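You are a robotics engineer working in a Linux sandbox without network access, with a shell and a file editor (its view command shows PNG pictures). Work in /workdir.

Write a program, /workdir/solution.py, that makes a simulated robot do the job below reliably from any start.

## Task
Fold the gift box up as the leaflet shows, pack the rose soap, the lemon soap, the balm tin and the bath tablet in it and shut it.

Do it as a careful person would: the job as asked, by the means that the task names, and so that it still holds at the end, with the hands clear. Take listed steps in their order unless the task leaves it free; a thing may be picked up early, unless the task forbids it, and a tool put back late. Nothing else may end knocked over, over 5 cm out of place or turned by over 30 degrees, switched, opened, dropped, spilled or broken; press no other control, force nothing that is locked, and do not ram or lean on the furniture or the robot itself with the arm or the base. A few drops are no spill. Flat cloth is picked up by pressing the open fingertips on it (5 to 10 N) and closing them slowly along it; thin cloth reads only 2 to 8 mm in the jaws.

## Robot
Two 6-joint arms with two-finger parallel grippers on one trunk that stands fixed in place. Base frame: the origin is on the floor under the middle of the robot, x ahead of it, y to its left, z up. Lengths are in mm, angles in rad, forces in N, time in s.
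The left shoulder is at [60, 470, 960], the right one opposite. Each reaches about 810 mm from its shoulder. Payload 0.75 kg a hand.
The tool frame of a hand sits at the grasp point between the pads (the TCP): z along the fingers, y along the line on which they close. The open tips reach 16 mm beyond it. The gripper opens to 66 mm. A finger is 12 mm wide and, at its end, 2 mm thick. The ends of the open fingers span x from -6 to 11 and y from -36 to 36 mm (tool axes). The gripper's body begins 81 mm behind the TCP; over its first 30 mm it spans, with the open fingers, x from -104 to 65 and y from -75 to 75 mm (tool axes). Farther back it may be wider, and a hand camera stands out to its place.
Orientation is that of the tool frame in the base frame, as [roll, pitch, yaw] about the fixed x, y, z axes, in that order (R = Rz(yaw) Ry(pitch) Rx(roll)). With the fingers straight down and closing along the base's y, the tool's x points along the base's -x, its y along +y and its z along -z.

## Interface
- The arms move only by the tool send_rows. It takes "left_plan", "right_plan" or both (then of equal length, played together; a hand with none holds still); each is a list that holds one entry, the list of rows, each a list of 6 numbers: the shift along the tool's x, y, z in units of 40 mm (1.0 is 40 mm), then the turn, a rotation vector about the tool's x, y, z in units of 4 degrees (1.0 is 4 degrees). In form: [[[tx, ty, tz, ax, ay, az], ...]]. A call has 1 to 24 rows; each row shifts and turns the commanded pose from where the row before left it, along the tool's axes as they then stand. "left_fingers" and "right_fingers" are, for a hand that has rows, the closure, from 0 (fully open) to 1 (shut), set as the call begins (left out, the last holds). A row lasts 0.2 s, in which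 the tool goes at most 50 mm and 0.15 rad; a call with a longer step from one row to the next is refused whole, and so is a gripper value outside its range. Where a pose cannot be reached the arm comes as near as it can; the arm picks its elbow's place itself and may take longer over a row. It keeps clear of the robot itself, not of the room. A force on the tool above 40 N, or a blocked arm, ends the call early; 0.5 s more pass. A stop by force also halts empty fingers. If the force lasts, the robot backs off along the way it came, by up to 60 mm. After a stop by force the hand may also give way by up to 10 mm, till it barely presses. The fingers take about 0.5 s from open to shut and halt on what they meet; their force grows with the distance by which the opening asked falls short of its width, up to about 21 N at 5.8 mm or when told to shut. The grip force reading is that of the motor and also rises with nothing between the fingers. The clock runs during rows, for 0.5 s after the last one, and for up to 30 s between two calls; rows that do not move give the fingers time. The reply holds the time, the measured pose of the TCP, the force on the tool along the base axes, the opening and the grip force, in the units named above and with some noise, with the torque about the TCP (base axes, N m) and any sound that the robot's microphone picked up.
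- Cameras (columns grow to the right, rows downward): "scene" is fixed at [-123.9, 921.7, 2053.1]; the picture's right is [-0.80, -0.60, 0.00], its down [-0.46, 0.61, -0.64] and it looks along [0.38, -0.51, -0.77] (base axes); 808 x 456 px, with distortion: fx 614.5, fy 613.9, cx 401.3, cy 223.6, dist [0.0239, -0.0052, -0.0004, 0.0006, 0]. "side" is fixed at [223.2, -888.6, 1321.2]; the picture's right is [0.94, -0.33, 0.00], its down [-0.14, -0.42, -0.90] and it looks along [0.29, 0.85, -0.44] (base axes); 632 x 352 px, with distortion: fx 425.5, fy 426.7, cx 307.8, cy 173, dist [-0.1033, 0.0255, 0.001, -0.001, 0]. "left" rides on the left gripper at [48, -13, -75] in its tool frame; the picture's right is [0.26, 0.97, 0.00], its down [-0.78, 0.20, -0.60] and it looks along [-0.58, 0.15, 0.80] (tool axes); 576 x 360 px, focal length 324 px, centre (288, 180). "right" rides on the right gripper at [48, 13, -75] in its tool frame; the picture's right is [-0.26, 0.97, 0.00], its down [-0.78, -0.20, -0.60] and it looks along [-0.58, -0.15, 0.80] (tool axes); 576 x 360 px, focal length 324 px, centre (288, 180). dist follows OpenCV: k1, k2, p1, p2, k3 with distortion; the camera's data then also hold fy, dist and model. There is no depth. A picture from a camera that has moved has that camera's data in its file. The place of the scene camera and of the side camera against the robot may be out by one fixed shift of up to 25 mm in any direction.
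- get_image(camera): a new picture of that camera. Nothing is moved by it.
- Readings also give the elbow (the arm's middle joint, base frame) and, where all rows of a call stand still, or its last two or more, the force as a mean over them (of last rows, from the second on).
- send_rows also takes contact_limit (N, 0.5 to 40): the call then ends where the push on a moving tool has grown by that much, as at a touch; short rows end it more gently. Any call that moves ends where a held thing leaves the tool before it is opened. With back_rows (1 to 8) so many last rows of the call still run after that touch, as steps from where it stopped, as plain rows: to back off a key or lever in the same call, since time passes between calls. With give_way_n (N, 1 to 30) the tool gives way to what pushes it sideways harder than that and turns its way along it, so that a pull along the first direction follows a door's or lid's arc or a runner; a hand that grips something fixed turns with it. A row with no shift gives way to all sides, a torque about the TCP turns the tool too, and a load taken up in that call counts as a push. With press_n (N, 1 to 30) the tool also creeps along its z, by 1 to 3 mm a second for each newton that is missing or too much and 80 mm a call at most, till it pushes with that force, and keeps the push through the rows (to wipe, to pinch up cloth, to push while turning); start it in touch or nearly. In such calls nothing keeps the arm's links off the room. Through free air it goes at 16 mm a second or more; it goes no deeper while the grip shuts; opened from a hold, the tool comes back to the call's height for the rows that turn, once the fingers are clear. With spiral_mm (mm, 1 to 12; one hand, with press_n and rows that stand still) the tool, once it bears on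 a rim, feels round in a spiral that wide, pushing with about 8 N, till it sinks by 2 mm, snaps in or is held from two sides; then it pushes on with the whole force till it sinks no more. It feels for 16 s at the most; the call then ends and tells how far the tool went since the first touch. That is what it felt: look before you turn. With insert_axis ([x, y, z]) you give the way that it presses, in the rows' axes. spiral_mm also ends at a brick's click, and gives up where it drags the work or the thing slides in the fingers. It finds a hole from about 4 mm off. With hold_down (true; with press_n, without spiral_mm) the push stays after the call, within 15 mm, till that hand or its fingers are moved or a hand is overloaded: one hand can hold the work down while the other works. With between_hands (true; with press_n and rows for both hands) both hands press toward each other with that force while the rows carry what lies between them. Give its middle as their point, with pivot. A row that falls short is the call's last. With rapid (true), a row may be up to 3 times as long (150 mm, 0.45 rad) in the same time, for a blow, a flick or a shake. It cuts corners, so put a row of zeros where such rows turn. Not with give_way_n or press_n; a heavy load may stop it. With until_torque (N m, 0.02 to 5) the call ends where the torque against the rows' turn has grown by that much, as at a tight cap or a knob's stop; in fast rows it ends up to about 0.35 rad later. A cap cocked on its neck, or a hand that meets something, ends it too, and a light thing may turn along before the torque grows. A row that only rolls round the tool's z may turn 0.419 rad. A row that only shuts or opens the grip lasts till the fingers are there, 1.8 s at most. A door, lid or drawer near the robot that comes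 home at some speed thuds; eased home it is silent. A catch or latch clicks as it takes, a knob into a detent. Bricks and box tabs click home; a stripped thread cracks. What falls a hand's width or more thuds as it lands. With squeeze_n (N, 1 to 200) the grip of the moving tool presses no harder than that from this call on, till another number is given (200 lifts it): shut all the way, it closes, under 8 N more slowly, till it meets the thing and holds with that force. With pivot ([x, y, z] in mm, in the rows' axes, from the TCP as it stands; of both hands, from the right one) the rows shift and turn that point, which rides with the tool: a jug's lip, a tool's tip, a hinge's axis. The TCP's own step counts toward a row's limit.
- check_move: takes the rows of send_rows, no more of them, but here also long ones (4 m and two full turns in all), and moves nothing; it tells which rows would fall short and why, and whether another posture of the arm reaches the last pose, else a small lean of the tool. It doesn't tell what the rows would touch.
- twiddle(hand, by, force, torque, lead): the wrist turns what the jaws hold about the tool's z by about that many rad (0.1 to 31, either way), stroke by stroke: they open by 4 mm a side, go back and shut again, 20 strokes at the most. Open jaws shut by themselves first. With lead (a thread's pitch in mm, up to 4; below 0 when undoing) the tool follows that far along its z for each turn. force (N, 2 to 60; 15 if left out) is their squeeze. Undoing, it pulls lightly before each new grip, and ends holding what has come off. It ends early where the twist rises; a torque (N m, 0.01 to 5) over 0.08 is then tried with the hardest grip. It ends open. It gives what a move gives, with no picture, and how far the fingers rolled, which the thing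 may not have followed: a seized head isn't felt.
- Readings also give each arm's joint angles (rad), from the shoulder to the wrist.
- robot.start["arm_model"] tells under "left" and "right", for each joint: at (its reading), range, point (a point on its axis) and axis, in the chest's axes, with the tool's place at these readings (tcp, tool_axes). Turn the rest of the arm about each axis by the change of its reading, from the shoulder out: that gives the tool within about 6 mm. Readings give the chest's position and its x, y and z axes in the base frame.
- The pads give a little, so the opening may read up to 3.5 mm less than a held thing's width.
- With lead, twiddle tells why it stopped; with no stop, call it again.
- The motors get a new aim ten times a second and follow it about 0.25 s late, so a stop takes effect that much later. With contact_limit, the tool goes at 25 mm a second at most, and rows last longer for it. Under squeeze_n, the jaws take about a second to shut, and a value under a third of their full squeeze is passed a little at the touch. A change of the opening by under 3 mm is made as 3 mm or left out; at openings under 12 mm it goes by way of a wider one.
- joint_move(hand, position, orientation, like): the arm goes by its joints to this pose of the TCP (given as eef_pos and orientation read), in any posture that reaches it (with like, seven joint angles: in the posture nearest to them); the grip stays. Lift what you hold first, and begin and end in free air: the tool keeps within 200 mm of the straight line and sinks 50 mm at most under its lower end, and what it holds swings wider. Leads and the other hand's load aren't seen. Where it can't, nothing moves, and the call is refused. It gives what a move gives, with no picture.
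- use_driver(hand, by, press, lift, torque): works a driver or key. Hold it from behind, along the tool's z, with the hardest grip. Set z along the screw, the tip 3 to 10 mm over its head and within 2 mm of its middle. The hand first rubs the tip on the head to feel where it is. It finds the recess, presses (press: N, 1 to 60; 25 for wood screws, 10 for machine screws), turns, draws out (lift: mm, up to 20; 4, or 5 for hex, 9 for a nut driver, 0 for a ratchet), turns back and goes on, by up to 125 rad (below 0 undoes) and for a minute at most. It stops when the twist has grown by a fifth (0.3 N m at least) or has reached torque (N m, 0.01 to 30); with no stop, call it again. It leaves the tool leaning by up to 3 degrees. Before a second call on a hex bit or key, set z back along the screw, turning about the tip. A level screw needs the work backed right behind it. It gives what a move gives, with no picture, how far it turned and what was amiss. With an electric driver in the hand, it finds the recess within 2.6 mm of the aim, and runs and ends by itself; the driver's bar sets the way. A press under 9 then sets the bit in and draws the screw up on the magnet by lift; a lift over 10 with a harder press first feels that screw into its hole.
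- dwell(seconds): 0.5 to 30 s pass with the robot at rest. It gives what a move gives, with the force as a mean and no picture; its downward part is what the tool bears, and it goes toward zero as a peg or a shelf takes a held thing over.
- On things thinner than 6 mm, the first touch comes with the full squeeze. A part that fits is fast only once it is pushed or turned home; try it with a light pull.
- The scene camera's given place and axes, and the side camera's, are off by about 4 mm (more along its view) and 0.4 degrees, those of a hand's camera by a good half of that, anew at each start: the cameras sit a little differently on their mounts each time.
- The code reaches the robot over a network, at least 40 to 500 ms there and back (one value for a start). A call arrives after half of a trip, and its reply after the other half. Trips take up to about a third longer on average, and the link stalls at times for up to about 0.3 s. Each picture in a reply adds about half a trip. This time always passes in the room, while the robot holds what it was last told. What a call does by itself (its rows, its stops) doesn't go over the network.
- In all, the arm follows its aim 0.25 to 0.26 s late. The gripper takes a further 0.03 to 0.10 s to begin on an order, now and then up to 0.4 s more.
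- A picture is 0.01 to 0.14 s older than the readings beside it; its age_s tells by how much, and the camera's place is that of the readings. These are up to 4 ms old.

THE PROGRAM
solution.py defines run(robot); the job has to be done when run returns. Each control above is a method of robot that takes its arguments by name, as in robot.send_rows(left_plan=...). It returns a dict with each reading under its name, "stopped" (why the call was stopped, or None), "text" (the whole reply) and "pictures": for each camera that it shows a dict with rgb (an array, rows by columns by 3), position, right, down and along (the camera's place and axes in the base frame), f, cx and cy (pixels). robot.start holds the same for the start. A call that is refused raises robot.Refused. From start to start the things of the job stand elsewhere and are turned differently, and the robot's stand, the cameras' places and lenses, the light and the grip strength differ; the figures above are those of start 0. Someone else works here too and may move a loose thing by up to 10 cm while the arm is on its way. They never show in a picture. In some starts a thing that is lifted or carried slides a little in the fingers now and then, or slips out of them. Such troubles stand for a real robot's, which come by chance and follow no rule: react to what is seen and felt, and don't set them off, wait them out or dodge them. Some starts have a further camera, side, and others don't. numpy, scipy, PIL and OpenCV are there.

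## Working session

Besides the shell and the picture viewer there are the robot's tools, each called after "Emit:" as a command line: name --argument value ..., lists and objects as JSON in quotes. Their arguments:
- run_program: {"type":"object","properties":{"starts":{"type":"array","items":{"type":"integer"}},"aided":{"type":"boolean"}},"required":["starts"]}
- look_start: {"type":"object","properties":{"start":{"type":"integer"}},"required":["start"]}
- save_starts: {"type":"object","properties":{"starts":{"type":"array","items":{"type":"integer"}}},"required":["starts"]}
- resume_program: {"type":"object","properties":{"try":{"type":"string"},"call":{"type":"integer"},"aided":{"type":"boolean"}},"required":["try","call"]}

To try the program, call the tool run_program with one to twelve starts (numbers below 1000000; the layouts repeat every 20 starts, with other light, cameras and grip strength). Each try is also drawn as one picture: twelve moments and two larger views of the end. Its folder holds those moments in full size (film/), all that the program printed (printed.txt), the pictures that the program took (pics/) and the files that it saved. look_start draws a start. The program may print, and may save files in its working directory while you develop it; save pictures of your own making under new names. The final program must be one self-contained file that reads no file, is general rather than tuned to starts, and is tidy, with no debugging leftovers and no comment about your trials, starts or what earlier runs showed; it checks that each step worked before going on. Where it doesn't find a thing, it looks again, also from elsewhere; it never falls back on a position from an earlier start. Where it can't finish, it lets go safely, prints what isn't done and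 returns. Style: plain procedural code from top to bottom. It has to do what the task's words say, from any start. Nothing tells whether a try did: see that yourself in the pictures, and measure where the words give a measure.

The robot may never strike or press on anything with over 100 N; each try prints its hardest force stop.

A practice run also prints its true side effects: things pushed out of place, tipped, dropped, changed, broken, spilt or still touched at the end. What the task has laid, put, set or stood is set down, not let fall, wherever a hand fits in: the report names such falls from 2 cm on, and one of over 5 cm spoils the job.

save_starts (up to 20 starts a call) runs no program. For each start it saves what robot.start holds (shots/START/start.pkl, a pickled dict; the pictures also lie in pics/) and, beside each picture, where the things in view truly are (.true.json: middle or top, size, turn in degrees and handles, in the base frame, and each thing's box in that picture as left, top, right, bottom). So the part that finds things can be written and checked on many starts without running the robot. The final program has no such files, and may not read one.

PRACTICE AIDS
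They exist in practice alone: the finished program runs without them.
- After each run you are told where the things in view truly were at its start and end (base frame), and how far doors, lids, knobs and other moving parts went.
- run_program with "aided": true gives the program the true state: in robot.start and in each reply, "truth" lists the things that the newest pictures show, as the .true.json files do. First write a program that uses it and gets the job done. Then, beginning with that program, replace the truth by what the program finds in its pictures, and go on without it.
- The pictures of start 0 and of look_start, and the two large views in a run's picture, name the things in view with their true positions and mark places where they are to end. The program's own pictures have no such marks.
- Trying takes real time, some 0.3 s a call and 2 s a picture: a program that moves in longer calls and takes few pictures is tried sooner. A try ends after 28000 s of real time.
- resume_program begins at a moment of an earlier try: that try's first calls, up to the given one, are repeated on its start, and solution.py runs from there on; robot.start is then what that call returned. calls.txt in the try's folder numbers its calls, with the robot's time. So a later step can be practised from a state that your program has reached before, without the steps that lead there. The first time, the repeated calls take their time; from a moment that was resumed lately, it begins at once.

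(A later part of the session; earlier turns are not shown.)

```bash
cd /workdir; wc src/*.py dev/*.py; cat dev/b.sh dev/s.sh; cat src/1_core.py
```

```text
   264   1500  11348 src/1_core.py
   356   2402  18051 src/2_vision.py
    96    466   3669 src/3_survey.py
   162   1049   8175 src/4_things.py
   325   1946  14083 src/5_fold.py
   240   1391  10263 src/6_lid.py
    97    500   3992 src/7_run.py
     9     53    721 dev/a1.py
    24     87   1488 dev/a2.py
    24     77   1498 dev/a3.py
    21     70   1319 dev/a4.py
    42    135   3020 dev/a5.py
    17     60   1414 dev/a6.py
    48    149   3237 dev/a7.py
    15     35    695 dev/base0.py
    58    220   2756 dev/base1.py
    98    389   6345 dev/dbg.py
    28     73   1105 dev/dry.py
    20     76   1223 dev/fake.py
    13     31    813 dev/fr.py
    60    426   3052 dev/k2.py
    22     44   1212 dev/kin.py
    92    333   5083 dev/lib2.py
   118    394   6721 dev/lib3.py
    30    266   2156 dev/lift.py
    18     93   1239 dev/load.py
    11     57    747 dev/m.py
    15     49    834 dev/mont.py
    17     68   1144 dev/off.py
    47     92   2369 dev/ops2.py
   213    478  14233 dev/ops3.py
   119    264   6741 dev/ops3_old.py
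    11     30    824 dev/orth2.py
    12     43    964 dev/orth3.py
    18     33   1035 dev/ortho.py
    39     76   2055 dev/outline.py
    13     32    654 dev/t1.py
    34    113   1890 dev/t2.py
    29    101   1981 dev/t3.py
    27     72   1406 dev/t4.py
    26     76   1646 dev/vfit.py
   168   1219   7836 dev/vis.py
  3096  15068 161037 total
#!/bin/sh
# usage: b.sh [ck.pkl] < test code
cd /workdir
cat src/*.py dev/dbg.py > solution.py
python3 -c "
import sys,zlib,base64
print('CK=%r'%(base64.b64encode(zlib.compress(open(sys.argv[1],'rb').read())) if len(sys.argv)>1 else None))" $1 >> solution.py
cat >> solution.py
python3 -m py_compile solution.py
#!/bin/sh
# summary of the last N runs
cd /workdir; for d in $(ls -d runs/* | tail -${1:-1}); do echo "$d: $(cat $d/sum.txt | tr '\n' ' ')"; done
"""Fold the gift box as its leaflet shows, pack the four toiletries in it and shut it.

One Kalman filter holds the arms' and cameras' errors, the box's place and the angle of every crease.
It is fed by matching a model of the card to pictures. All folding moves are given in the box's frame:
origin on the counter under the middle of the base, y toward the front wall, x away from the robot.
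Lengths are in mm, forces in N, crease and tool angles in degrees.
"""
from types import SimpleNamespace

import cv2
import numpy as np
from scipy.spatial.transform import Rotation

HANDS = ('left', 'right')
OTHER = {'left': 'right', 'right': 'left'}
SIDE = {'left': 1, 'right': -1}
X, Y, Z = np.eye(3)
NONE = np.zeros(3)
world = SimpleNamespace()


class Failed(Exception):
    """A step did not work."""


# ---------------------------------------------------------------- geometry

def rot(vector):
    return cv2.Rodrigues(np.array(vector, float))[0]


def rotvec(R):
    return Rotation.from_matrix(R).as_rotvec()


def turn(axis, degrees):
    return rot(np.radians(degrees) * axis)


def aim(heading, tilt, roll=0):
    """Fingers down, swung by tilt toward heading, then rolled about themselves."""
    return turn(Z, heading) @ turn(Y, 180 - tilt) @ turn(Z, roll)


def unit(degrees):
    return np.array([np.cos(np.radians(degrees)), np.sin(np.radians(degrees))])


# ---------------------------------------------------------------- the arms

JOINT_AXES = np.array([-Z, Y, Y, -Z, Y, -Z])
REAL_JOINTS = [0, 1, 3, 4, 5, 6]
STIFFNESS = np.array([56, 245, 160, 48, 80, 32])              # N m per rad
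SAG = np.array([0, 2.8, 2.8, 9, 5, 0]) / 1000                 # rad per N m of weight
FRICTION = np.array([5.1, 2.5, 3.3, 2, 3, 5.5]) / 1000        # rad by which a moving joint trails
LOAD_FRICTION = np.array([0, 1.4, 1.7, 4, 0, 0]) / 1000       # and more per N m of weight
FULL_WIDTH = 66
TIP = 17


def read_pose(reply, hand):
    return np.array(reply[hand + '_eef_pos'], float), Rotation.from_euler('xyz', reply[hand + '_orientation']).as_matrix()


def picture_axes(picture):
    return np.array([picture['right'], picture['down'], picture['along']], float).T


def new_arm(start, hand):
    model = start['arm_model'][hand]
    points = np.array([model['point'][i] for i in REAL_JOINTS] + [model['tcp']])
    points[0] = points[1]
    R, links, limits = np.eye(3), [], []
    for axis, i, link in zip(JOINT_AXES, REAL_JOINTS, np.diff(points, axis=0)):
        sense = np.sign(R @ axis @ model['axis'][i])
        R = R @ rot(axis * sense * model['at'][i])
        links.append(R.T @ link)
        limits.append(sorted(sense * np.array(model['range'][i])))
    p, R = read_pose(start, hand)
    picture = start['pictures'][hand]
    arm = SimpleNamespace(shoulder=points[0] + start['chest position'], links=np.array(links), limits=np.array(limits),
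                          camera_place=R.T @ (picture['position'] - p), camera_axes=R.T @ picture_axes(picture),
                          sent=(p, R), wanted=(p, R), force=NONE, drift=np.zeros(6), width=FULL_WIDTH)
    arm.q = inverse(arm, p, R)[0]
    return arm


def forward(arm, q):
    """The tool's place and axes, and each joint's place and axis."""
    R, p, points, axes = np.eye(3), arm.shoulder, [], []
    for angle, axis, link in zip(q, JOINT_AXES, arm.links):
        points.append(p)
        axes.append(R @ axis)
        R = R @ rot(axis * angle)
        p = p + R @ link
    return p, R, np.array(points), np.array(axes)


def inverse(arm, p, R):
    """Joint angles for a tool pose, and how much room they leave (below zero: out of reach)."""
    upper, fore = np.linalg.norm(arm.links[1]), arm.links[2, 2] + arm.links[3, 2]
    wrist = p - R[:, 2] * (arm.links[4, 2] + arm.links[5, 2]) - arm.shoulder
    span = np.linalg.norm(wrist)
    bend = np.arccos(np.clip((span ** 2 - upper ** 2 - fore ** 2) / (2 * upper * fore), -1, 1))
    lean = np.arccos(wrist[2] / span) - np.arctan2(fore * np.sin(bend), upper + fore * np.cos(bend))
    crank = np.arctan2(arm.links[1, 0], arm.links[1, 2])
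    waist = -np.arctan2(wrist[1], wrist[0])
    M = rot(-Y * (lean + bend)) @ rot(Z * waist) @ R
    q = np.array([waist, lean - crank, bend + crank,
                  -np.arctan2(M[1, 2], M[0, 2]), np.arccos(np.clip(M[2, 2], -1, 1)), -np.arctan2(M[2, 1], -M[2, 0])])
    return q, min((q - arm.limits[:, 0]).min(), (arm.limits[:, 1] - q).min(), q[4] - 0.15, (upper + fore - span - 4) / 150)


def true_pose(hand, q, state=None):
    """Where the tool really is when the motors stand at q."""
    state = world.state if state is None else state
    error = state[PART[hand]]
    p, R = forward(world.arms[hand], q + error[:6] + state[PART['sway']])[:2]
    return p + error[6:9], R


def motor_angles(hand, p, R):
    error = world.state[PART[hand]]
    q, room = inverse(world.arms[hand], p - error[6:9], R)
    return q - error[:6], room


def command(arm, q, drift, lever, force):
    """The pose to ask for so that the soft joints come to rest at q and push with force at the tool point lever."""
    p, R, points, axes = forward(arm, q)
    centres = [(points[1] + points[2]) / 2, (points[2] + points[4]) / 2, p + R @ (-15, 0, -90)]
    weight = np.zeros(6)
    for centre, newtons, last in zip(centres, (8.8, 7.8, 8.3), (2, 3, 6)):
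        weight[:last] += np.sum(np.cross(centre - points, -newtons * Z) * axes, 1)[:last] / 1000
    push = np.sum(np.cross(p + R @ lever - points, force) * axes, 1) / 1000
    return forward(arm, q - SAG * weight + drift * (FRICTION + LOAD_FRICTION * np.abs(weight)) + push / STIFFNESS)[:2]


def tip_lever(finger, width):
    """The end of finger -1 or +1, or the middle between both ends (0), in the tool's frame."""
    return np.array([0, finger * width / 2, TIP])


def plan(hand, stops, finger, width, step):
    """Commands that lead a fingertip straight through the stops (place, orientation, force)."""
    arm = world.arms[hand]
    q, drift, opening, force, commands = arm.q, arm.drift, arm.width, arm.force, []
    p, R = true_pose(hand, q)
    p = p + R @ tip_lever(finger, opening)
    for p_end, R_end, force_end in stops:
        q_start, (q_end, room) = q, motor_angles(hand, p_end - R_end @ tip_lever(finger, width), R_end)
        if room < -0.02:
            raise Failed(f'the {hand} hand cannot reach {np.round(p_end)}')
        count = 1 + int(max(np.linalg.norm(p_end - p) / step, np.abs(q_end - q).max() / 0.1, np.linalg.norm(force_end - force) / 6))
        for share in np.linspace(0, 1, count + 1)[1:]:
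            opening += np.clip(width - opening, -22, 22)
            lever, blend = tip_lever(finger, opening), q_start + share * (q_end - q_start)
            R = true_pose(hand, blend)[1]
            straight, room = motor_angles(hand, p + share * (p_end - p) - R @ lever, R)
            q_next = straight if room > -0.02 else blend
            drift, q = np.clip(drift + (q_next - q) / 0.002, -1, 1), q_next
            commands.append(command(arm, q, drift, lever, force + share * (force_end - force)))
        p, force = p_end, force_end
    return commands, dict(q=q, drift=drift, force=force, width=width, wanted=commands[-1])


def rows_for(arm, commands):
    rows, (p, R) = [], arm.sent
    for p_next, R_next in commands:
        swing = rotvec(R.T @ R_next)
        count = 1 + int(max(np.linalg.norm(p_next - p) / 48, np.linalg.norm(swing) / 0.145))
        for i in range(count):
            shift = (R @ rot(swing * i / count)).T @ (p_next - p) / count
            rows.append([*(shift / 40).tolist(), *(np.degrees(swing) / count / 4).tolist()])
        p, R = p_next, R_next
    arm.sent = p, R
    return rows


def take_over(hand):
    """Holds the hand where it is, so that the pose from which the next rows start is known exactly."""
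    arm = world.arms[hand]
    p, R = arm.sent = command(arm, inverse(arm, *read_pose(world.reply, hand))[0], np.zeros(6), NONE, NONE)
    try:
        world.robot.joint_move(hand=hand, position=p.tolist(), orientation=Rotation.from_matrix(R).as_euler('xyz').tolist(),
                               like=world.reply[hand + '_joint angles'])
    except world.robot.Refused:
        pass


def play(commands, rest=0, **options):
    """Sends each hand's commands. Tells whether they ran to their end."""
    rows = {hand: rows_for(world.arms[hand], commands[hand]) for hand in commands}
    count = max(map(len, rows.values())) + rest
    for first in range(0, count, 24):
        plans = {hand + '_plan': [(rows[hand] + [[0] * 6] * count)[first:min(first + 24, count)]] for hand in rows}
        reply = world.reply = world.robot.send_rows(**plans, **options)
        world.clicks += reply['text'].count('click')
        if reply['stopped'] or 'out of reach' in reply['text']:
            for hand in HANDS if reply['stopped'] else rows:
                take_over(hand)
            return False
    return True


def move(hand, stops, finger=0, width=None, step=25, rest=0, brace=None, slip_ends=False, **options):
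    """Leads a fingertip through the stops; the other hand meanwhile goes through the stops in brace."""
    width = world.arms[hand].width if width is None else width
    if width != world.arms[hand].width:
        options[hand + '_fingers'] = float(np.clip(1 - width / FULL_WIDTH, 0, 1))
    plans = {hand: plan(hand, stops, finger, width, step)}
    if brace:
        plans[OTHER[hand]] = plan(OTHER[hand], brace, 0, world.arms[OTHER[hand]].width, step)
    for h in plans:
        vars(world.arms[h]).update(plans[h][1])
    done = play({h: plans[h][0] for h in plans}, rest, **options)
    if not done and not slip_ends and 'held thing' in str(world.reply['stopped']):
        options.pop('squeeze_n', None)
        done = play({h: [world.arms[h].wanted] for h in HANDS}, rest, **options)
    if not done:
        for arm, h in zip(world.arms.values(), HANDS):
            arm.q, arm.force = inverse(arm, *read_pose(world.reply, h))[0], NONE
        raise Failed(f"the {hand} hand was stopped ({world.reply['stopped'] or 'out of reach'})")


def grip(hand, width, rest=3, **options):
    """Sets the opening with the arm at rest and returns what it reads."""
    world.arms[hand].width = width
    play({hand: []}, rest, **{hand + '_fingers': float(np.clip(1 - width / FULL_WIDTH, 0, 1))}, **options)
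    return world.reply[hand + '_opening']


def box_frame():
    x, y, z, yaw = world.state[PART['box']]
    return turn(Z, yaw), np.array([x, y, z])


def at(place, R, force=NONE):
    """A stop given in the box's frame."""
    axes, origin = box_frame()
    return origin + axes @ place, axes @ R, axes @ force


def in_box(p):
    axes, origin = box_frame()
    return axes.T @ (p - origin)


def here(hand, shift=NONE, force=NONE):
    """The stop where the hand was last sent, with a shift and a force along the box's axes."""
    p, R = true_pose(hand, world.arms[hand].q)
    return p + TIP * R[:, 2] + box_frame()[0] @ shift, R, box_frame()[0] @ force


def felt_tip(hand, finger=0):
    """Where a fingertip has got to, in the box's frame."""
    p, R = true_pose(hand, inverse(world.arms[hand], *read_pose(world.reply, hand))[0])
    return in_box(p + R @ tip_lever(finger, world.reply[hand + '_opening']))


def reachable(hand, stop, room=0.03):
    return motor_angles(hand, stop[0] - TIP * stop[1][:, 2], stop[1])[1] > room
```

```bash
cd /workdir; cat src/5_fold.py
```

```text
# ---------------------------------------------------------------- holding and shifting the box

def placed(panel, angles=None):
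    """The rotation and shift that take a panel from the flat blank to its place in the box's frame, with some creases set anew."""
    state = world.state.copy()
    state[PART['box']] = 0
    for crease, degrees in (angles or {}).items():
        state[index(crease)] = degrees
    Rs, ts = panel_frames(state)
    return Rs[list(PANELS).index(panel)], ts[list(PANELS).index(panel)]


def low_corner(R):
    """From the middle of a fingertip's end to its lowest corner."""
    return R[:, 0] * np.interp(R[2, 0], (-0.05, 0.05), (11, -6))


def settle(hand):
    """Takes the place where the hand has got to as the place where it should be."""
    world.arms[hand].q = inverse(world.arms[hand], *read_pose(world.reply, hand))[0]


def hold_down(hand, place, R, force=22, width=50):
    """Presses the fingertips on the card, unless they already press."""
    if presses(hand):
        return
    make_way_for(hand)
    place = place - low_corner(R)
    travel(hand, at(place + 20 * Z, R), 100, width=width)
    move(hand, [at(place + 2 * Z, R), at(place - Z, R), at(place, R, -force * Z)], step=6)
    unsettle(4, 2)


def hold_base(hand):
    if hand == 'left':
        hold_down(hand, np.array([0, 23, 3]), aim(-90, 42))
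    else:
        hold_down(hand, np.array([0, -36, 3]), aim(90, 40), width=0)


def let_go(hand):
    if presses(hand):
        settle(hand)
        move(hand, [here(hand), here(hand, 8 * Z), here(hand, 70 * Z)], step=12)
        unsettle(5, 2)


def braced(hand, force, weight=22):
    """The stop at which the hand that holds the box down also meets a sideways force."""
    return [here(hand, force=-0.6 * force * (1, 1, 0) - weight * Z)]


def box_is_at(goal, slack):
    x, y, z, yaw = world.state[PART['box']]
    return np.hypot(x - goal[0], y - goal[1]) < slack and abs(yaw) < slack / 3


def drag_blank(goal):
    """Slides the flat blank square onto a place under both hands' pressed fingertips."""
    for _ in range(3):
        if box_is_at(goal, 15):
            return
        hold_down('left', np.array([0, 150, 3]), aim(heading_to('left', 150 * Y), 40), 9)
        hold_down('right', np.array([0, -200, 3]), aim(heading_to('right', -200 * Y), 15), 9)
        start, end, paths = world.state[PART['box']].copy(), np.r_[on_counter(*goal), 0], {}
        for hand in HANDS:
            p, R, _ = here(hand)
            places = [turn(Z, pose[3] - start[3]) @ (p - start[:3]) + pose[:3] for pose in np.linspace(start, end, 16)]
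            way = (places[-1] - p) / max(np.linalg.norm(places[-1] - p), 5)
            paths[hand] = [(place, R, 10 * way - 9 * Z) for place in places] + [(places[-1], R, -9 * Z)]
        move('right', paths['right'], brace=paths['left'])
        world.state[PART['box']] = end
        for hand in HANDS:
            let_go(hand)
        unsettle(10, 4)
        observe('right', (-20, 0, 0), aim(heading_to('right', NONE), 10), 280)
    if not box_is_at(goal, 30):
        raise Failed('the flat box would not slide')


def take_wall():
    """Pinches the front wall once it is locked, else the near side. Returns the hand and its place and orientation."""
    if world.locked:
        hand, place, R = 'left', np.array([0, 78.3, 22]), aim(-90, 8, -90)
    else:
        axes, shift = placed('near')
        hand, place, R = 'right', axes @ (-98, -35, 0) + shift, ear_pose(-1)
    make_way_for(hand)
    travel(hand, at(place - 45 * R[:, 2], R), 100, width=44)
    move(hand, [at(place, R)], step=15)
    if grip(hand, 0) < 0.8:
        raise Failed('the wall was missed')
    return hand, place, R


def leave_wall(hand, place, R):
    grip(hand, 44, 2)
    move(hand, [at(place - 60 * R[:, 2], R)])
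    unsettle(8, 5)


def carry(goal, slack):
    """Slides the box square onto a place by one of its walls."""
    for _ in range(4):
        if box_is_at(goal, slack):
            return
        for hand in HANDS:
            let_go(hand)
        hand, place, R = take_wall()
        world.state[PART['box']] = *on_counter(*goal), 0
        move(hand, [at(place, R)], step=12, rest=1)
        leave_wall(hand, place, R)
        observe(hand, place * (0.5, 0.5, 0), R)
    if not box_is_at(goal, 2 * slack):
        raise Failed('the box would not be moved')


def tilt_tray(panel, press, degrees):
    """Starts a crease from its long end: the left hand holds the flat panel down and the right tilts the rest up."""
    for hand in HANDS:
        let_go(hand)
    hold_down('left', np.array([*press, 3]), aim(-90, 42), 20, 14)
    observe('right', (-30, -10, 0), ear_pose(-1))
    _, place, R = take_wall()
    point, axis = np.r_[PANELS[panel][1], HALF_CARD], np.r_[PANELS[panel][2], 0]

    def stop(degrees, lift=0):
        tilt = turn(axis, -degrees)
        return at(point + tilt @ (place - point), turn(axis, -degrees / 2) @ R, lift * tilt[:, 2])

    rest = 0.55 * (degrees - 10)
    move('right', [stop(a, 2.5) for a in np.linspace(0, degrees, 8)[1:]] + [stop(degrees, 2.5)] * 2 + [stop(degrees - 10), stop(rest)], step=15)
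    let_go('left')
    move('right', [stop(0)], step=10, rest=1)
    leave_wall('right', place, R)
    expect({panel: rest}, 5)


def observe(hand, target, R, distance=220, guesses=({},)):
    """Looks at the box with a hand's camera; if it is not made out, with the scene camera and then from farther off."""
    target, before = np.array(target, float), box_frame()[1]
    shot = view(hand, target, R, distance, guesses=guesses)
    if not shot:
        look('scene', guesses)
        shot = view(hand, target * 0.5, R, distance + 80, guesses=guesses)
    if not shot:
        raise Failed('the box was lost from sight')
    if presses(OTHER[hand]) and np.linalg.norm(box_frame()[1] - before) > 30:
        raise Failed('the box has moved')
    return shot


def each(crease, angles):
    return [{crease: degrees} for degrees in angles]


# ---------------------------------------------------------------- sides and ears

def side_pose(s):
    """The right hand's pose for the near (-1) or the far (1) side: leaning back, its pads along the crease."""
    R = turn(X, 20) @ aim(90 + 90 * s, 6 if s > 0 else 28, 90 * s)
    return R @ turn(Z, 10 * s * np.sign(R[2, 0] * R[0, 1]))


def bend_side(name, s):
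    """Gets a pad under a side's edge and pushes the side right over, so that it springs back to about upright."""
    R, start, length, radius, end = side_pose(s), angle(name), 43, 30, 163
    finger, slope = np.sign(R[0, 1] * s), np.degrees(np.arctan2(-R[2, 2], -s * R[0, 2]))
    overlap = min(length - radius, length * unit(start)[1] - 1) if s > 0 else length - radius

    def arc(degrees, effort=1):
        cos, sin = unit(degrees)
        along, normal = np.array([s * cos, 0, sin]), np.array([-s * sin, 0, cos])
        back = np.insert(unit(max(degrees, slope)), 1, 0) * (s, 1, 1)
        p = length * along - np.interp(degrees, (45, 80), (overlap, length - radius)) * back
        force = normal * np.interp(degrees, (0, 17, 35, 130, end), (0, 5, 3, 4.5, 20)) - along * np.interp(degrees, (20, 60), (5, 0))
        return at((76.5 * s, -62, 1.5 - low_corner(R)[2]) + p - 1.5 * normal, R, effort * force)

    p, tool, _ = arc(start)
    p = p + box_frame()[0] @ (10 * s * X)
    travel('right', (p - 30 * tool[:, 2], tool, NONE), 80, finger, 50)
    move('right', [(p, tool, NONE)] + [arc(a) for a in np.r_[start:140:9, 140:end:4, end]], finger, step=6, rest=5)
    move('right', [arc(150, 0.3), arc(130, 0.5), arc(110, 0.2), arc(90, 0), arc(70, 0), at((110 * s, -62, 75), R)], finger, step=10)
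    unsettle()
    expect({name: 85, name + ' front ear': -33, name + ' back ear': -33}, 10)


def fold_side(name, s):
    """The near side is begun where it overhangs the counter, the far side by tilting the blank."""
    for attempt in range(5):
        if angle(name) < 12 and s < 0:
            drag_blank((world.edge + 85, max(-100, -100 + 0.9 * (world.edge - 335))))
        elif angle(name) < 12:
            tilt_tray(name, (93, 55), 44)
        hold_down('left', np.array([-15 * s, 23, 3]), aim(-90, 42))
        observe('right', (85 * s, -25, 15), side_pose(s), guesses=each(name, (0, 20, 50, 82)))
        if stands(name, 79 - 2 * attempt):
            let_go('left')
            return
        if angle(name) >= 12 or s < 0:
            bend_side(name, s)
    raise Failed(f'the {name} side would not stand')


def ear_pose(end):
    return turn(X, -22 * end) @ aim(0, 0, 90 * end)


def bend_ear(hand, s, end, narrowest):
    """Swings an ear in round its upright crease and pinches it back toward its side."""
    R = ear_pose(end)
    inner = np.sign(-s * R[0, 1])

    def stop(inward, outward, up=0, lean=0):
        return at((s * (76.5 - inward), end * (78.3 + outward), 10 + up), turn(s * Y, lean) @ R)

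    travel(hand, stop(-44, 38, 50, 10), 90, -inner, 54)
    move(hand, [stop(*p, 0, 10) for p in ((-44, 28), (-22, 32), (0, 38), (20, 34), (34, 18), (38, 0))], -inner, step=10)
    move(hand, [stop(34, 18, 0, 10), stop(20, 40, 15, 10), stop(15, 50, 45, 5), stop(-40, 52, 45)], -inner, step=15)
    move(hand, [stop(*p) for p in ((12, 42), (28, 28), (37, 10), (36, -4), (34, -12))], inner, step=8)
    for p, width, rest in (((-3, -16), 42, 0), ((-2, -28), 28, 0), ((-2, -32), narrowest, 1), ((-2, -28), 28, 0), ((-6, -16), 46, 0)):
        move(hand, [stop(*p)], -inner, width, step=5, rest=rest)
    move(hand, [stop(-10, -10), stop(-10, 16), stop(-10, 30, 55)], -inner, step=10)
    unsettle()


def fold_ears(hand, end):
    """Folds in both back ears (end -1) or both front ears (end 1)."""
    hold_base(OTHER[hand])
    for side, s in (('near', -1), ('far', 1)):
        name = side + (' front ear' if end > 0 else ' back ear')
        for attempt in range(4):
            observe(hand, (50 * s, 80 * end, 25), ear_pose(end), guesses=each(name, (-33, 0, 30, 60, 85)))
            if stands(name, 76 - 3 * attempt):
                break
            bend_ear(hand, s, end, 12)
            expect({name: 85}, 10)
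        else:
            raise Failed(f'the {name} would not stay in')


# ---------------------------------------------------------------- the front wall

FRONT, LOCKED, SPRUNG = ('front', 'top', 'inner'), (89, 80, 99), (52, 40, 60)


def front_stop(y, z, tilt, force=(0, 0)):
    """A stop of the left hand over the box's middle line; its finger -1 is the one toward the back."""
    return at((0, y, z), aim(-90, tilt, -90), np.array([0, *force]))


def front_fold():
    return angle('top') + angle('inner')


def on_inner(front, fold, off=1.5):
    """A point (y, z) on the inner wall's outer face."""
    return ((81.5, 1.5) + 43.1 * unit(front) + 6.6 * unit(front + min(0.85 * fold, 90))
            + 31 * unit(front + fold) + off * unit(front + fold - 90))


def raise_front():
    """Pushes the front wall up against the ears, and the inner wall on over them from close by the top crease."""
    def stop(centre, radius, degrees, push):
        return front_stop(*(centre + radius * unit(degrees) + 3.5 * unit(degrees - 90)), 35, push * unit(degrees + 90))

    travel('left', front_stop(200, 45, 35), 80, width=0)
    move('left', [front_stop(188, 4, 35), front_stop(166, 6, 35), front_stop(158, 18, 35, (-2, 2))]
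         + [stop((81.5, 1.5), radius, a, 2.5) for a, radius in ((30, 76), (45, 72), (60, 68), (75, 65), (88, 64))], step=8)
    move('left', [stop((81.5, 44.6), 21, a, push) for a, push in ((105, 9), (125, 7), (145, 6), (165, 6))], step=4, brace=braced('right', -7 * Y))
    move('left', [front_stop(66, 66, 35), front_stop(88, 80, 35), front_stop(135, 82, 35)], step=10, brace=braced('right', NONE))
    unsettle()
    expect({'front': 46, 'top': 35}, 8)


def roll_front():
    """Rolls the inner wall over the ears with one finger while the other backs the wall, and pinches its tabs home."""
    front, fold, clicks = angle('front'), front_fold(), world.clicks

    def stop(front, fold, tilt, push, off=1.5):
        return front_stop(*on_inner(front, fold, off), tilt, push * unit(front + fold + 90) * (fold <= 92, 1))

    p, R, _ = stop(front, fold, 30, 0, 16)
    travel('left', (p + 30 * Z, R, NONE), 110, -1, 50)
    move('left', [(p, R, NONE)] + [stop(front + share * (87 - front), fold + share * max(70 - fold, 0), 30, 3 * share)
                                   for share in (0, 0.35, 0.7, 1)], -1, step=8)
    if fold < 92:
        move('left', [stop(89, max(fold, 75), 28, 5), stop(90, 92, 20, 6)], -1, 43, step=5)
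    for fold, tilt in ((110, 8), (125, 0), (140, 0), (155, 0), (168, 0), (180, 0)):
        y, z = on_inner(90, fold)
        move('left', [front_stop(y, z, tilt, (0, -12))], -1, (84 - y) / unit(tilt)[0], step=4)
    move('left', [front_stop(78, 13, 0)], 0, 0, step=4, rest=2)
    for _ in range(3):
        if world.clicks >= clicks + 2:
            break
        grip('left', 18)
        move('left', [front_stop(78.3, 28, 0)], step=8)
        grip('left', 0, 5, squeeze_n=9)
        move('left', [front_stop(78.3, 28, 0, (0, -20)), front_stop(78.3, 12, 0, (0, -22))], step=4)
        grip('left', 0, squeeze_n=200)
        move('left', [front_stop(78.3, 12, 0)])
    grip('left', 30)
    move('left', [front_stop(78.3, 80, 0)])
    unsettle()
    expect(dict(zip(FRONT, LOCKED if world.clicks > clicks else SPRUNG)), 6)


def fold_front():
    guesses = [dict(zip(FRONT, angles)) for angles in ((0, 0, 0), (14, 0, 0), (46, 5, 0), (46, 35, 5), SPRUNG, LOCKED)]
    for _ in range(7):
        if angle('front') < 7:
            tilt_tray('front', (0, 101), 35)
        hold_base('right')
        observe('left', (-15, 90, 20), turn(Y, -15) @ aim(-90, 20, -90), 290, guesses)
        if world.clicks and angle('front') > 80 and front_fold() > 160:
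            world.locked = dict(zip(FRONT, LOCKED))
            let_go('right')
            return
        if angle('front') > 28 and front_fold() > 18:
            roll_front()
        elif angle('front') >= 7:
            raise_front()
    raise Failed('the front wall would not lock')
```

```bash
cd /workdir; cat src/7_run.py; cat src/3_survey.py; cat dev/dbg.py; cat dev/dry.py /tmp/t.py; cat runs/093_start4/out.txt | tail -20
```

```text
# ---------------------------------------------------------------- the job

SLOTS_IN_TRAY = {'lemon soap': (-30, -32), 'rose soap': (30, -32), 'balm tin': (-30, 27), 'bath tablet': (30, 27)}


def seen_in_tray(shot, name):
    """The points (x, y) of the tray, a square millimetre each, at which a thing's top shows."""
    axes, origin = box_frame()
    grid = counter_grid((3 + THING_HEIGHT) * Z, 72, 1)
    mask = sample(colour_of(shot, name), project(shot, shot.camera, origin + grid @ axes.T)) > 0.5
    return grid[cv2.morphologyEx(np.uint8(mask), cv2.MORPH_OPEN, np.ones((5, 5))) > 0][:, :2]


def free_slot(name, taken):
    """The place nearest to a thing's own slot that leaves room for it and the fingers."""
    half = np.array([THINGS[name][4] / 2 + 12, max(THINGS[name][3], 42) / 2 + 2])
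    slots = counter_grid(NONE, 40, 2)[..., :2].reshape(-1, 2)
    slots = slots[np.abs(slots[:, 0]) <= 34]
    return min(slots, key=lambda slot: (np.abs(taken - slot) < half).all(1).sum() + np.linalg.norm(slot - SLOTS_IN_TRAY[name]))


def pack():
    let_go('left')
    for _ in range(9):
        unsettle(1, 1)
        shot = observe('left', NONE, aim(-90, 8, -90), 250)
        packed = {name: seen_in_tray(shot, name) for name in SLOTS_IN_TRAY}
        loose = [name for name in packed if len(packed[name]) < 0.25 * THINGS[name][3] * THINGS[name][4]]
        if not loose:
            return
        slot = free_slot(loose[0], np.vstack(list(packed.values())))
        shift_thing(loose[0], (at((*slot, 3), np.eye(3))[0], 90 + world.state[PART['box']][3]), 50)
    raise Failed('not everything is in the box')


def withdraw():
    """Opens both hands and takes them away from the box."""
    for hand in HANDS:
        try:
            settle(hand)
            p, R, _ = here(hand)
            move(hand, [(p, R, NONE)])
            if world.reply[hand + '_opening'] > world.arms[hand].width + 0.8:
                grip(hand, min(world.reply[hand + '_opening'] + 24, FULL_WIDTH), squeeze_n=200)
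            if in_box(p)[2] < 150:
                move(hand, [(p - 40 * R[:, 2] + rise * Z, R, NONE) for rise in (0, 40)], step=12)
            park(hand)
        except (Failed, world.robot.Refused):
            continue


# What is to be done; the y to which the box is shifted for it and by how much it may be off; and how it is done.
STEPS = [
    ('finding everything', None, survey, ()),
    ('making room', None, clear_things, (265,)),
    ('the near side', None, fold_side, ('near', -1)),
    ('the far side', (-72, 12), fold_side, ('far', 1)),
    ('the back ears', (-75, 25), fold_ears, ('right', -1)),
    ('the front ears', (-38, 12), fold_ears, ('left', 1)),
    ('the front wall', (-38, 22), fold_front, ()),
    ('the back wall', (-45, 16), fold_back, ()),
    ('the near wing', (-45, 25), fold_wing, (-1,)),
    ('the far wing', (-45, 25), fold_wing, (1,)),
    ('the flap', (-45, 30), fold_flap, ()),
    ('packing', (40, 15), pack, ()),
    ('shutting', (40, 25), shut, ()),
]


def do(place, step, arguments, attempts=3):
    """Runs one step, starting it afresh after a mishap. Returns what went wrong last, or None if it worked."""
    trouble = None
    for attempt in range(attempts):
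        try:
            if attempt and step is not survey:
                unsettle(10, 5, 8)
                look('scene')
            if place:
                y, slack = place
                carry((np.clip(390, world.edge + (90 if y > 0 else 50), world.edge + 140), y), slack)
            step(*arguments)
            return None
        except (Failed, world.robot.Refused) as error:
            trouble = error
            withdraw()
    return trouble


def run(robot):
    begin(robot)
    for number, (_, *step) in enumerate(STEPS):
        trouble = do(*step)
        if trouble:
            print(f'Stopped, since {trouble}. Not done:', ', '.join(name for name, *_ in STEPS[number:]))
            return
    withdraw()
    print('The box is folded, packed and shut.')
# ---------------------------------------------------------------- getting about and looking round

def travel(hand, stop, height, finger=0, width=None):
    """Goes up to a height over the counter, across, and down to a stop."""
    level = box_frame()[1][2] + height
    now = here(hand)
    stops = [(np.r_[p[:2], level], R, NONE) for p, R, _ in (now, stop) if p[2] < level - 5]
    stops = [s for s in stops if reachable(hand, s, 0)]
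    move(hand, stops + [stop], finger, width, step=45)


def presses(hand):
    return world.arms[hand].force.any()


def park(hand, y=430):
    place = np.array([270, y * SIDE[hand], COUNTER_HEIGHT + 230])
    if np.linalg.norm(here(hand)[0] - place) > 30:
        travel(hand, (place, aim(0, 0), NONE), 170, width=FULL_WIDTH)


def make_way_for(hand):
    if not presses(OTHER[hand]):
        park(OTHER[hand])


def viewpoint(hand, target, R, distance):
    """A stop from which the hand's camera sees a point of the box's frame above the fingertips, drawn in till it is in reach."""
    arm = world.arms[hand]
    p, R, force = at(target - R @ (arm.camera_place + distance * np.array([-0.42, 0.13 * SIDE[hand], 0.9]) - TIP * Z), R)
    for _ in range(40):
        if reachable(hand, (p, R), 0.1):
            break
        inward = (arm.shoulder - p) * (1, 1, 0)
        p = p + 8 * inward / np.linalg.norm(inward)
    return p, R, force


def view(hand, target, R, distance=230, height=110, **options):
    make_way_for(hand)
    travel(hand, viewpoint(hand, target, R, distance), height, width=FULL_WIDTH)
    return look(hand, **options)


def heading_to(hand, target):
    """The direction from a shoulder to a point, in the box's frame."""
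    x, y, _ = target - in_box(world.arms[hand].shoulder)
    return np.degrees(np.arctan2(y, x))


def find_blank():
    for attempt in range(3):
        shot = take_picture('scene')
        result = fit(shot, search(shot, world.state, 400, range(-45, 46, 3)), world.cov, 8)
        if trusted(result) and result.hits > 200:
            world.state, world.cov = result.state, result.cov
            return
        for hand in HANDS:
            travel(hand, (np.array([200, (520 + 100 * attempt) * SIDE[hand], COUNTER_HEIGHT + 260]), aim(30 * SIDE[hand], 0), NONE), 200)
    raise Failed('the flat box was not found')


def calibrate(hand):
    """Learns an arm's errors from several views of the flat blank."""
    shots, side = [], SIDE[hand]
    views = [((-20, -20), 0, 5, 0, 330), ((-40, 60), -25, 25, 90, 290), ((-40, -60), -25, 25, -80, 290), ((-30, 40), 10, 0, -40, 250),
             ((-40, -120), -10, 35, -60, 300), ((-40, 0), 0, 15, 60, 300)]
    for (x, y), swing, tilt, roll, distance in views:
        target = np.array([x, y, 0])
        R = aim(heading_to(hand, target) + swing * side, tilt, roll * side)
        shot = view(hand, target, R, distance, 150, reach=(60, 30, 20)[min(len(shots), 2)])
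        if shot:
            shots.append(shot)
        if len(shots) == 4:
            calibrate_mount(hand, shots)
            return shots
    raise Failed(f'the {hand} camera did not make out the flat box')


def begin(robot):
    world.robot, world.reply, world.clicks, world.things, world.locked = robot, robot.start, 0, {}, {}
    world.arms = {hand: new_arm(robot.start, hand) for hand in HANDS}
    world.state, world.cov = np.zeros(len(SPREAD)), np.diag(SPREAD ** 2)
    world.state[PART['box']] = 450, 0, COUNTER_HEIGHT, 0
    for hand in HANDS:
        take_over(hand)


def survey():
    find_blank()
    world.edge = find_edge(calibrate('left') + calibrate('right'))
    park('right')
    look('scene')
    find_things(THINGS, box_frame()[1][1] + 280)


# ======== development only
import pickle,zlib,base64,builtins,traceback
np.set_printoptions(precision=1,suppress=True,linewidth=200)
_f=open('out.txt','w');D=SimpleNamespace(n=0,ang={},say=1,box=None,things={},loads=[],shots=[],res=None,pend='')
def say(*a): builtins.print(*a,file=_f,flush=True)
def print(*a): builtins.print(*a);say('PRINT',*a)
SIM={'front wall':'front','wall top':'top','inner wall':'inner','back wall':'back','lid':'lid','lid flap':'flap','left side':'far','right side':'near','left front ear':'far front ear','right front ear':'near front ear','left back ear':'far back ear','right back ear':'near back ear','left lid wing':'far wing','right lid wing':'near wing'}
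def short(n): return n if ' ' not in n else ''.join(w[0] for w in n.split())
def note(r):
    D.fresh={}
    for x in r.get('truth') or []:
        D.things[x['name']]=x
        if x['name']=='gift box':
            b=(*x['centre'][:2],x['yaw']%360-180,x['tilt'])
            if D.box is None or np.abs(np.array(b)-D.box).max()>1.5: D.box=b;D.pend+=' box(%.0f,%.0f y%.0f t%.0f)'%b
        elif x['name'][9:] in SIM and 'now' in x:
            n=SIM[x['name'][9:]];D.fresh[n]=x['now']
            if abs(x['now']-D.ang.get(n,0))>1.5: D.ang[n]=x['now'];D.pend+=f" {short(n)}={x['now']:.0f}"
def pend(): s=D.pend;D.pend='';return s
class Spy:
    def __init__(s,robot): s.r=robot;s.start=robot.start;s.Refused=robot.Refused
    def __getattr__(s,k):
        def call(**a):
            D.n+=1;r=getattr(s.r,k)(**a);note(r)
            if k=='get_image': D.pic=r['pictures'][a['camera']]
            else:
                ex=[l for l in r['text'].split('\n') if l.strip() and not l.startswith(('left','right','time','chest','truth'))]
                ex=[l for l in ex if not l.startswith('stops so far')]
                if ex: D.pend+=' !!'+' '.join(ex)[:160]
            return r
        return call
_move,_look,_grip,_fit,_take=move,look,grip,fit,take_picture
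def move(hand,stops,finger=0,width=None,step=25,*a,**k):
    try: _move(hand,stops,finger,width,step,*a,**k)
    finally:
        for h in HANDS:
            arm=world.arms[h];r=world.reply;q=inverse(arm,*read_pose(r,h))[0];p,_,pts,ax=forward(arm,q)
            D.loads.append((h,q,inverse(arm,*arm.sent)[0],-(np.sum(np.cross(p-pts,r[h+'_wrist_force'])*ax,1)/1000+ax@r[h+'_torque']),arm.force,arm.drift,r[h+'_wrist_force']))
        w=in_box(stops[-1][0]);e=felt_tip(hand,finger)-w
        if D.say and (step<20 or D.pend or np.abs(e).max()>6): say(f"{D.n} {hand[0]}{w.round().astype(int).tolist()} e{e.round().astype(int).tolist()} o{world.reply[hand+'_opening']:.0f}".replace(', ',' ')+pend())
def grip(hand,width,*a,**k):
    r=_grip(hand,width,*a,**k)
    if D.say: say(f'{D.n} grip {hand[0]} {width:.0f}->{r:.1f}'+pend())
    return r
def fit(*a,**k):
    r=_fit(*a,**k);D.res.append(r) if D.res is not None else 0;return r
def take_picture(name):
    D.shot=_take(name);D.shots.append((D.n,name,D.pic,world.state.copy(),world.cov.copy(),dict(D.ang),dict(D.fresh),world.arms[name].force if name in HANDS else NONE));return D.shot
def overlay(shot,state):
    im=np.ascontiguousarray(shot.rgb[...,::-1].clip(0,255).astype(np.uint8));pa,fl,px,nr,cut=visible_rim(shot,state)
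    if len(px):
        o,f=match_rim(shot,px,nr,cut,3)
        for u,g in zip(px,f&(np.abs(o)<1.5)): cv2.circle(im,tuple(int(v) for v in np.round(u)),1,(0,255,255) if g else (0,0,255),-1)
    return im
def look(name,*a,**k):
    D.res=[];b=world.state[PART['box']].copy();s=_look(name,*a,**k);r=max(D.res,key=lambda r:r.score)
    d=' '.join(f'{short(n)}={angle(n):.0f}/{v:.0f}' for n,v in D.fresh.items() if abs(angle(n)-v)>3.5)
    say(f"{D.n} LOOK {name} {'' if s else 'FAILED '}n{len(D.res)} hits{r.hits} {r.share:.2f} m{r.missing:.2f} s{sorted(round(x.score) for x in D.res)[::-1][:3]} {world.state[PART['box']]} {d}"+pend())
    cv2.imwrite(f'ov_{D.n:03d}.jpg',overlay(D.shot,world.state));D.res=None;return s
def peek(c='side'):
    c=c if c in world.robot.start['pictures'] or CK else 'scene'
    r=world.robot.get_image(camera=c);cv2.imwrite(f'ov_{D.n:03d}.jpg',np.asarray(r['pictures'][c]['rgb'])[...,::-1]);say(D.n,'peek'+pend())
def angles(): say('   ',' '.join(f'{short(k)}={v:.0f}({angle(k):.0f})' for k,v in D.ang.items()))
def checkpoint(name):
    say('== checkpoint',name,'call',D.n);pickle.dump(({k:v for k,v in vars(world).items() if k not in('robot','reply')},D.n,D.ang,D.box),open(f'ck_{name}.pkl','wb'))
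_s=open('sum.txt','w');D.c=[];D.tries=3
def brief(*a): builtins.print(*a,file=_s,flush=True);say('##',*a)
def counted(name,tag):
    f=globals()[name]
    def g(*a,**k): D.c.append(tag);say('--',name,*[x for x in a if isinstance(x,(str,int))]);return f(*a,**k)
    globals()[name]=g
for _n,_t in dict(lift_lid='L',tilt_tray='t',bend_side='S',bend_ear='E',raise_front='R',roll_front='O',raise_back='B',twist_wing='T',crush_wing='C',twist_flap='F',pick='p',find_things='f',tuck_lid='U',press_lid='P').items(): counted(_n,_t)
_Failed=Failed
class Failed(_Failed):
    def __init__(s,m): super().__init__(m);D.c.append(f'<{D.n}:{m[:95]}>');say('FAILED',m)
_do=do;_run=run;_begin=begin
def do(place,step,arguments):
    D.c=[];n=D.n;r=_do(place,step,arguments,D.tries);k=[i for i,s in enumerate(STEPS) if s[2] is step and s[3]==arguments][0]
    brief(f"{k}@{D.n}:{''.join(D.c)}");checkpoint(str(k+1));return r
def rest_from(k,to=99):
    for name,*step in STEPS[k:to]:
        if do(*step): return
def final():
    a=D.ang;bad={short(k):round(v) for k,v in a.items() if abs(v-dict(top=83,inner=96).get(k,90))>3}
    brief('END t%d'%world.reply['time_s'],'back %.0f lid %.0f flap %.0f'%tuple(a.get(k,0) for k in('back','lid','flap')),bad)
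def test(robot):
    _run(robot);final()
def run(robot):
    robot=Spy(robot);note(robot.start)
    try:
        if CK:
            w,D.n,D.ang,D.box=pickle.loads(zlib.decompress(base64.b64decode(CK)));vars(world).update(w);world.robot=robot;world.reply=robot.start
        test(robot)
    except Exception: brief(traceback.format_exc()[-900:]);peek('scene')
    pickle.dump(D.loads,open('loads.pkl','wb'))
    pickle.dump((vars(world).get('arms'),D.shots),open('shots.pkl','wb'))
def things():
    for n in THINGS: say('  ',n,world.things[n][0],world.things[n][1] and round(world.things[n][1]),D.things.get(n,{}).get('centre'),D.things.get(n,{}).get('yaw'))
import sys;sys.path.insert(0,'/workdir/dev');from off import *;import off,fake
st=start(5);M=SimpleNamespace()
def _look(*a,**k): return True
off.look=_look
_plan=off.plan
def plan2(hand,stops,finger,width,step):
    for p,R,F in stops:
        q,room=motor_angles(hand,p-R@tip_lever(finger,width),R)
        if room<M.room: M.room=room;M.why=(hand[0],in_box(p).round().astype(int).tolist(),np.degrees(q).round().astype(int).tolist())
    return _plan(hand,stops,finger,width,200)
off.plan=plan2
off.play=lambda *a,**k:True
off.felt_tip=lambda h,f=0:in_box(here(h)[0]+here(h)[1][:,1]*f*world.arms[h].width/2)
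off.settle=lambda h:0
def grid(name,f,xs,ys,ang={},yaw=0,why=None):
    print(name,'   y=',ys)
    for x in xs:
        o=[]
        for y in ys:
            setup(st);world.state[42:46]=x,y,838,yaw;expect(ang);M.room=9
            for h in HANDS: park(h)
            try: f()
            except Failed as e:
                if 'reach' not in str(e): print(e)
            o.append('%4d'%max(-99,M.room*100))
            if why==(x,y): w=M.why
        print('  x',x,*o)
    if why: print('   ',w)
import sys;sys.path.insert(0,'/workdir/dev');from dry import *
off.grip=lambda h,w,*a,**k:(setattr(world.arms[h],'width',w),2)[1]
_s=off.setup
def su(st): _s(st);world.locked={};world.edge=257
import dry;dry.setup=su
def near(): hold_down('left', np.array([15, 23, 3]), aim(-90, 42));observe('right', (-85, -25, 15), side_pose(-1));bend_side('near',-1)
grid('near',near,(280,292,342,392,442,457),(-115,-100,-80,-65))
grid('tilt far',lambda:tilt_tray('far',(93,45),44),(347,390,407,420),(-105,-90,-75),{'near':80})
grid('bend far',lambda:bend_side('far',1),(347,390,407,420),(-105,-90,-75),{'near':80,'far':18})
grid('tilt front',lambda:tilt_tray('front',(0,101),35),(347,390,407,420),(-60,-38,-16),{'near':80})
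grid('raise front',raise_front,(347,390,407,420),(-60,-38,-16),{'near':80})
-- pick balm tin
45 l[112 222 5] e[-1 0 1] o61
46 grip l 0->39.8
48 grip l 56->55.8
-- pick lemon soap
52 l[13 237 5] e[0 0 1] o56
53 grip l 0->35.4
55 grip l 51->51.3
## 1@57:pppp
== checkpoint 2 call 57
59 l[2 142 10] e[-2 2 -2] o50
61 r[11 -201 6] e[1 -1 0] o50
FAILED the left hand cannot reach [289.  11. 848.]
61 r[-46 -41 6] e[58 -161 0] o50
63 l[-6 169 79] e[-1 0 2] o50
66 r[1 -201 84] e[1 -1 -1] o50
## 2@67:<61:the left hand cannot reach [289.  11. 848.]>
== checkpoint 3 call 67
PRINT Stopped, since the left hand cannot reach [289.  11. 848.]. Not done: the near side, the far side, the back ears, the front ears, the front wall, the back wall, the near wing, the far wing, the flap, packing, shutting
## END t153 back 0 lid 0 flap 0 {}
```

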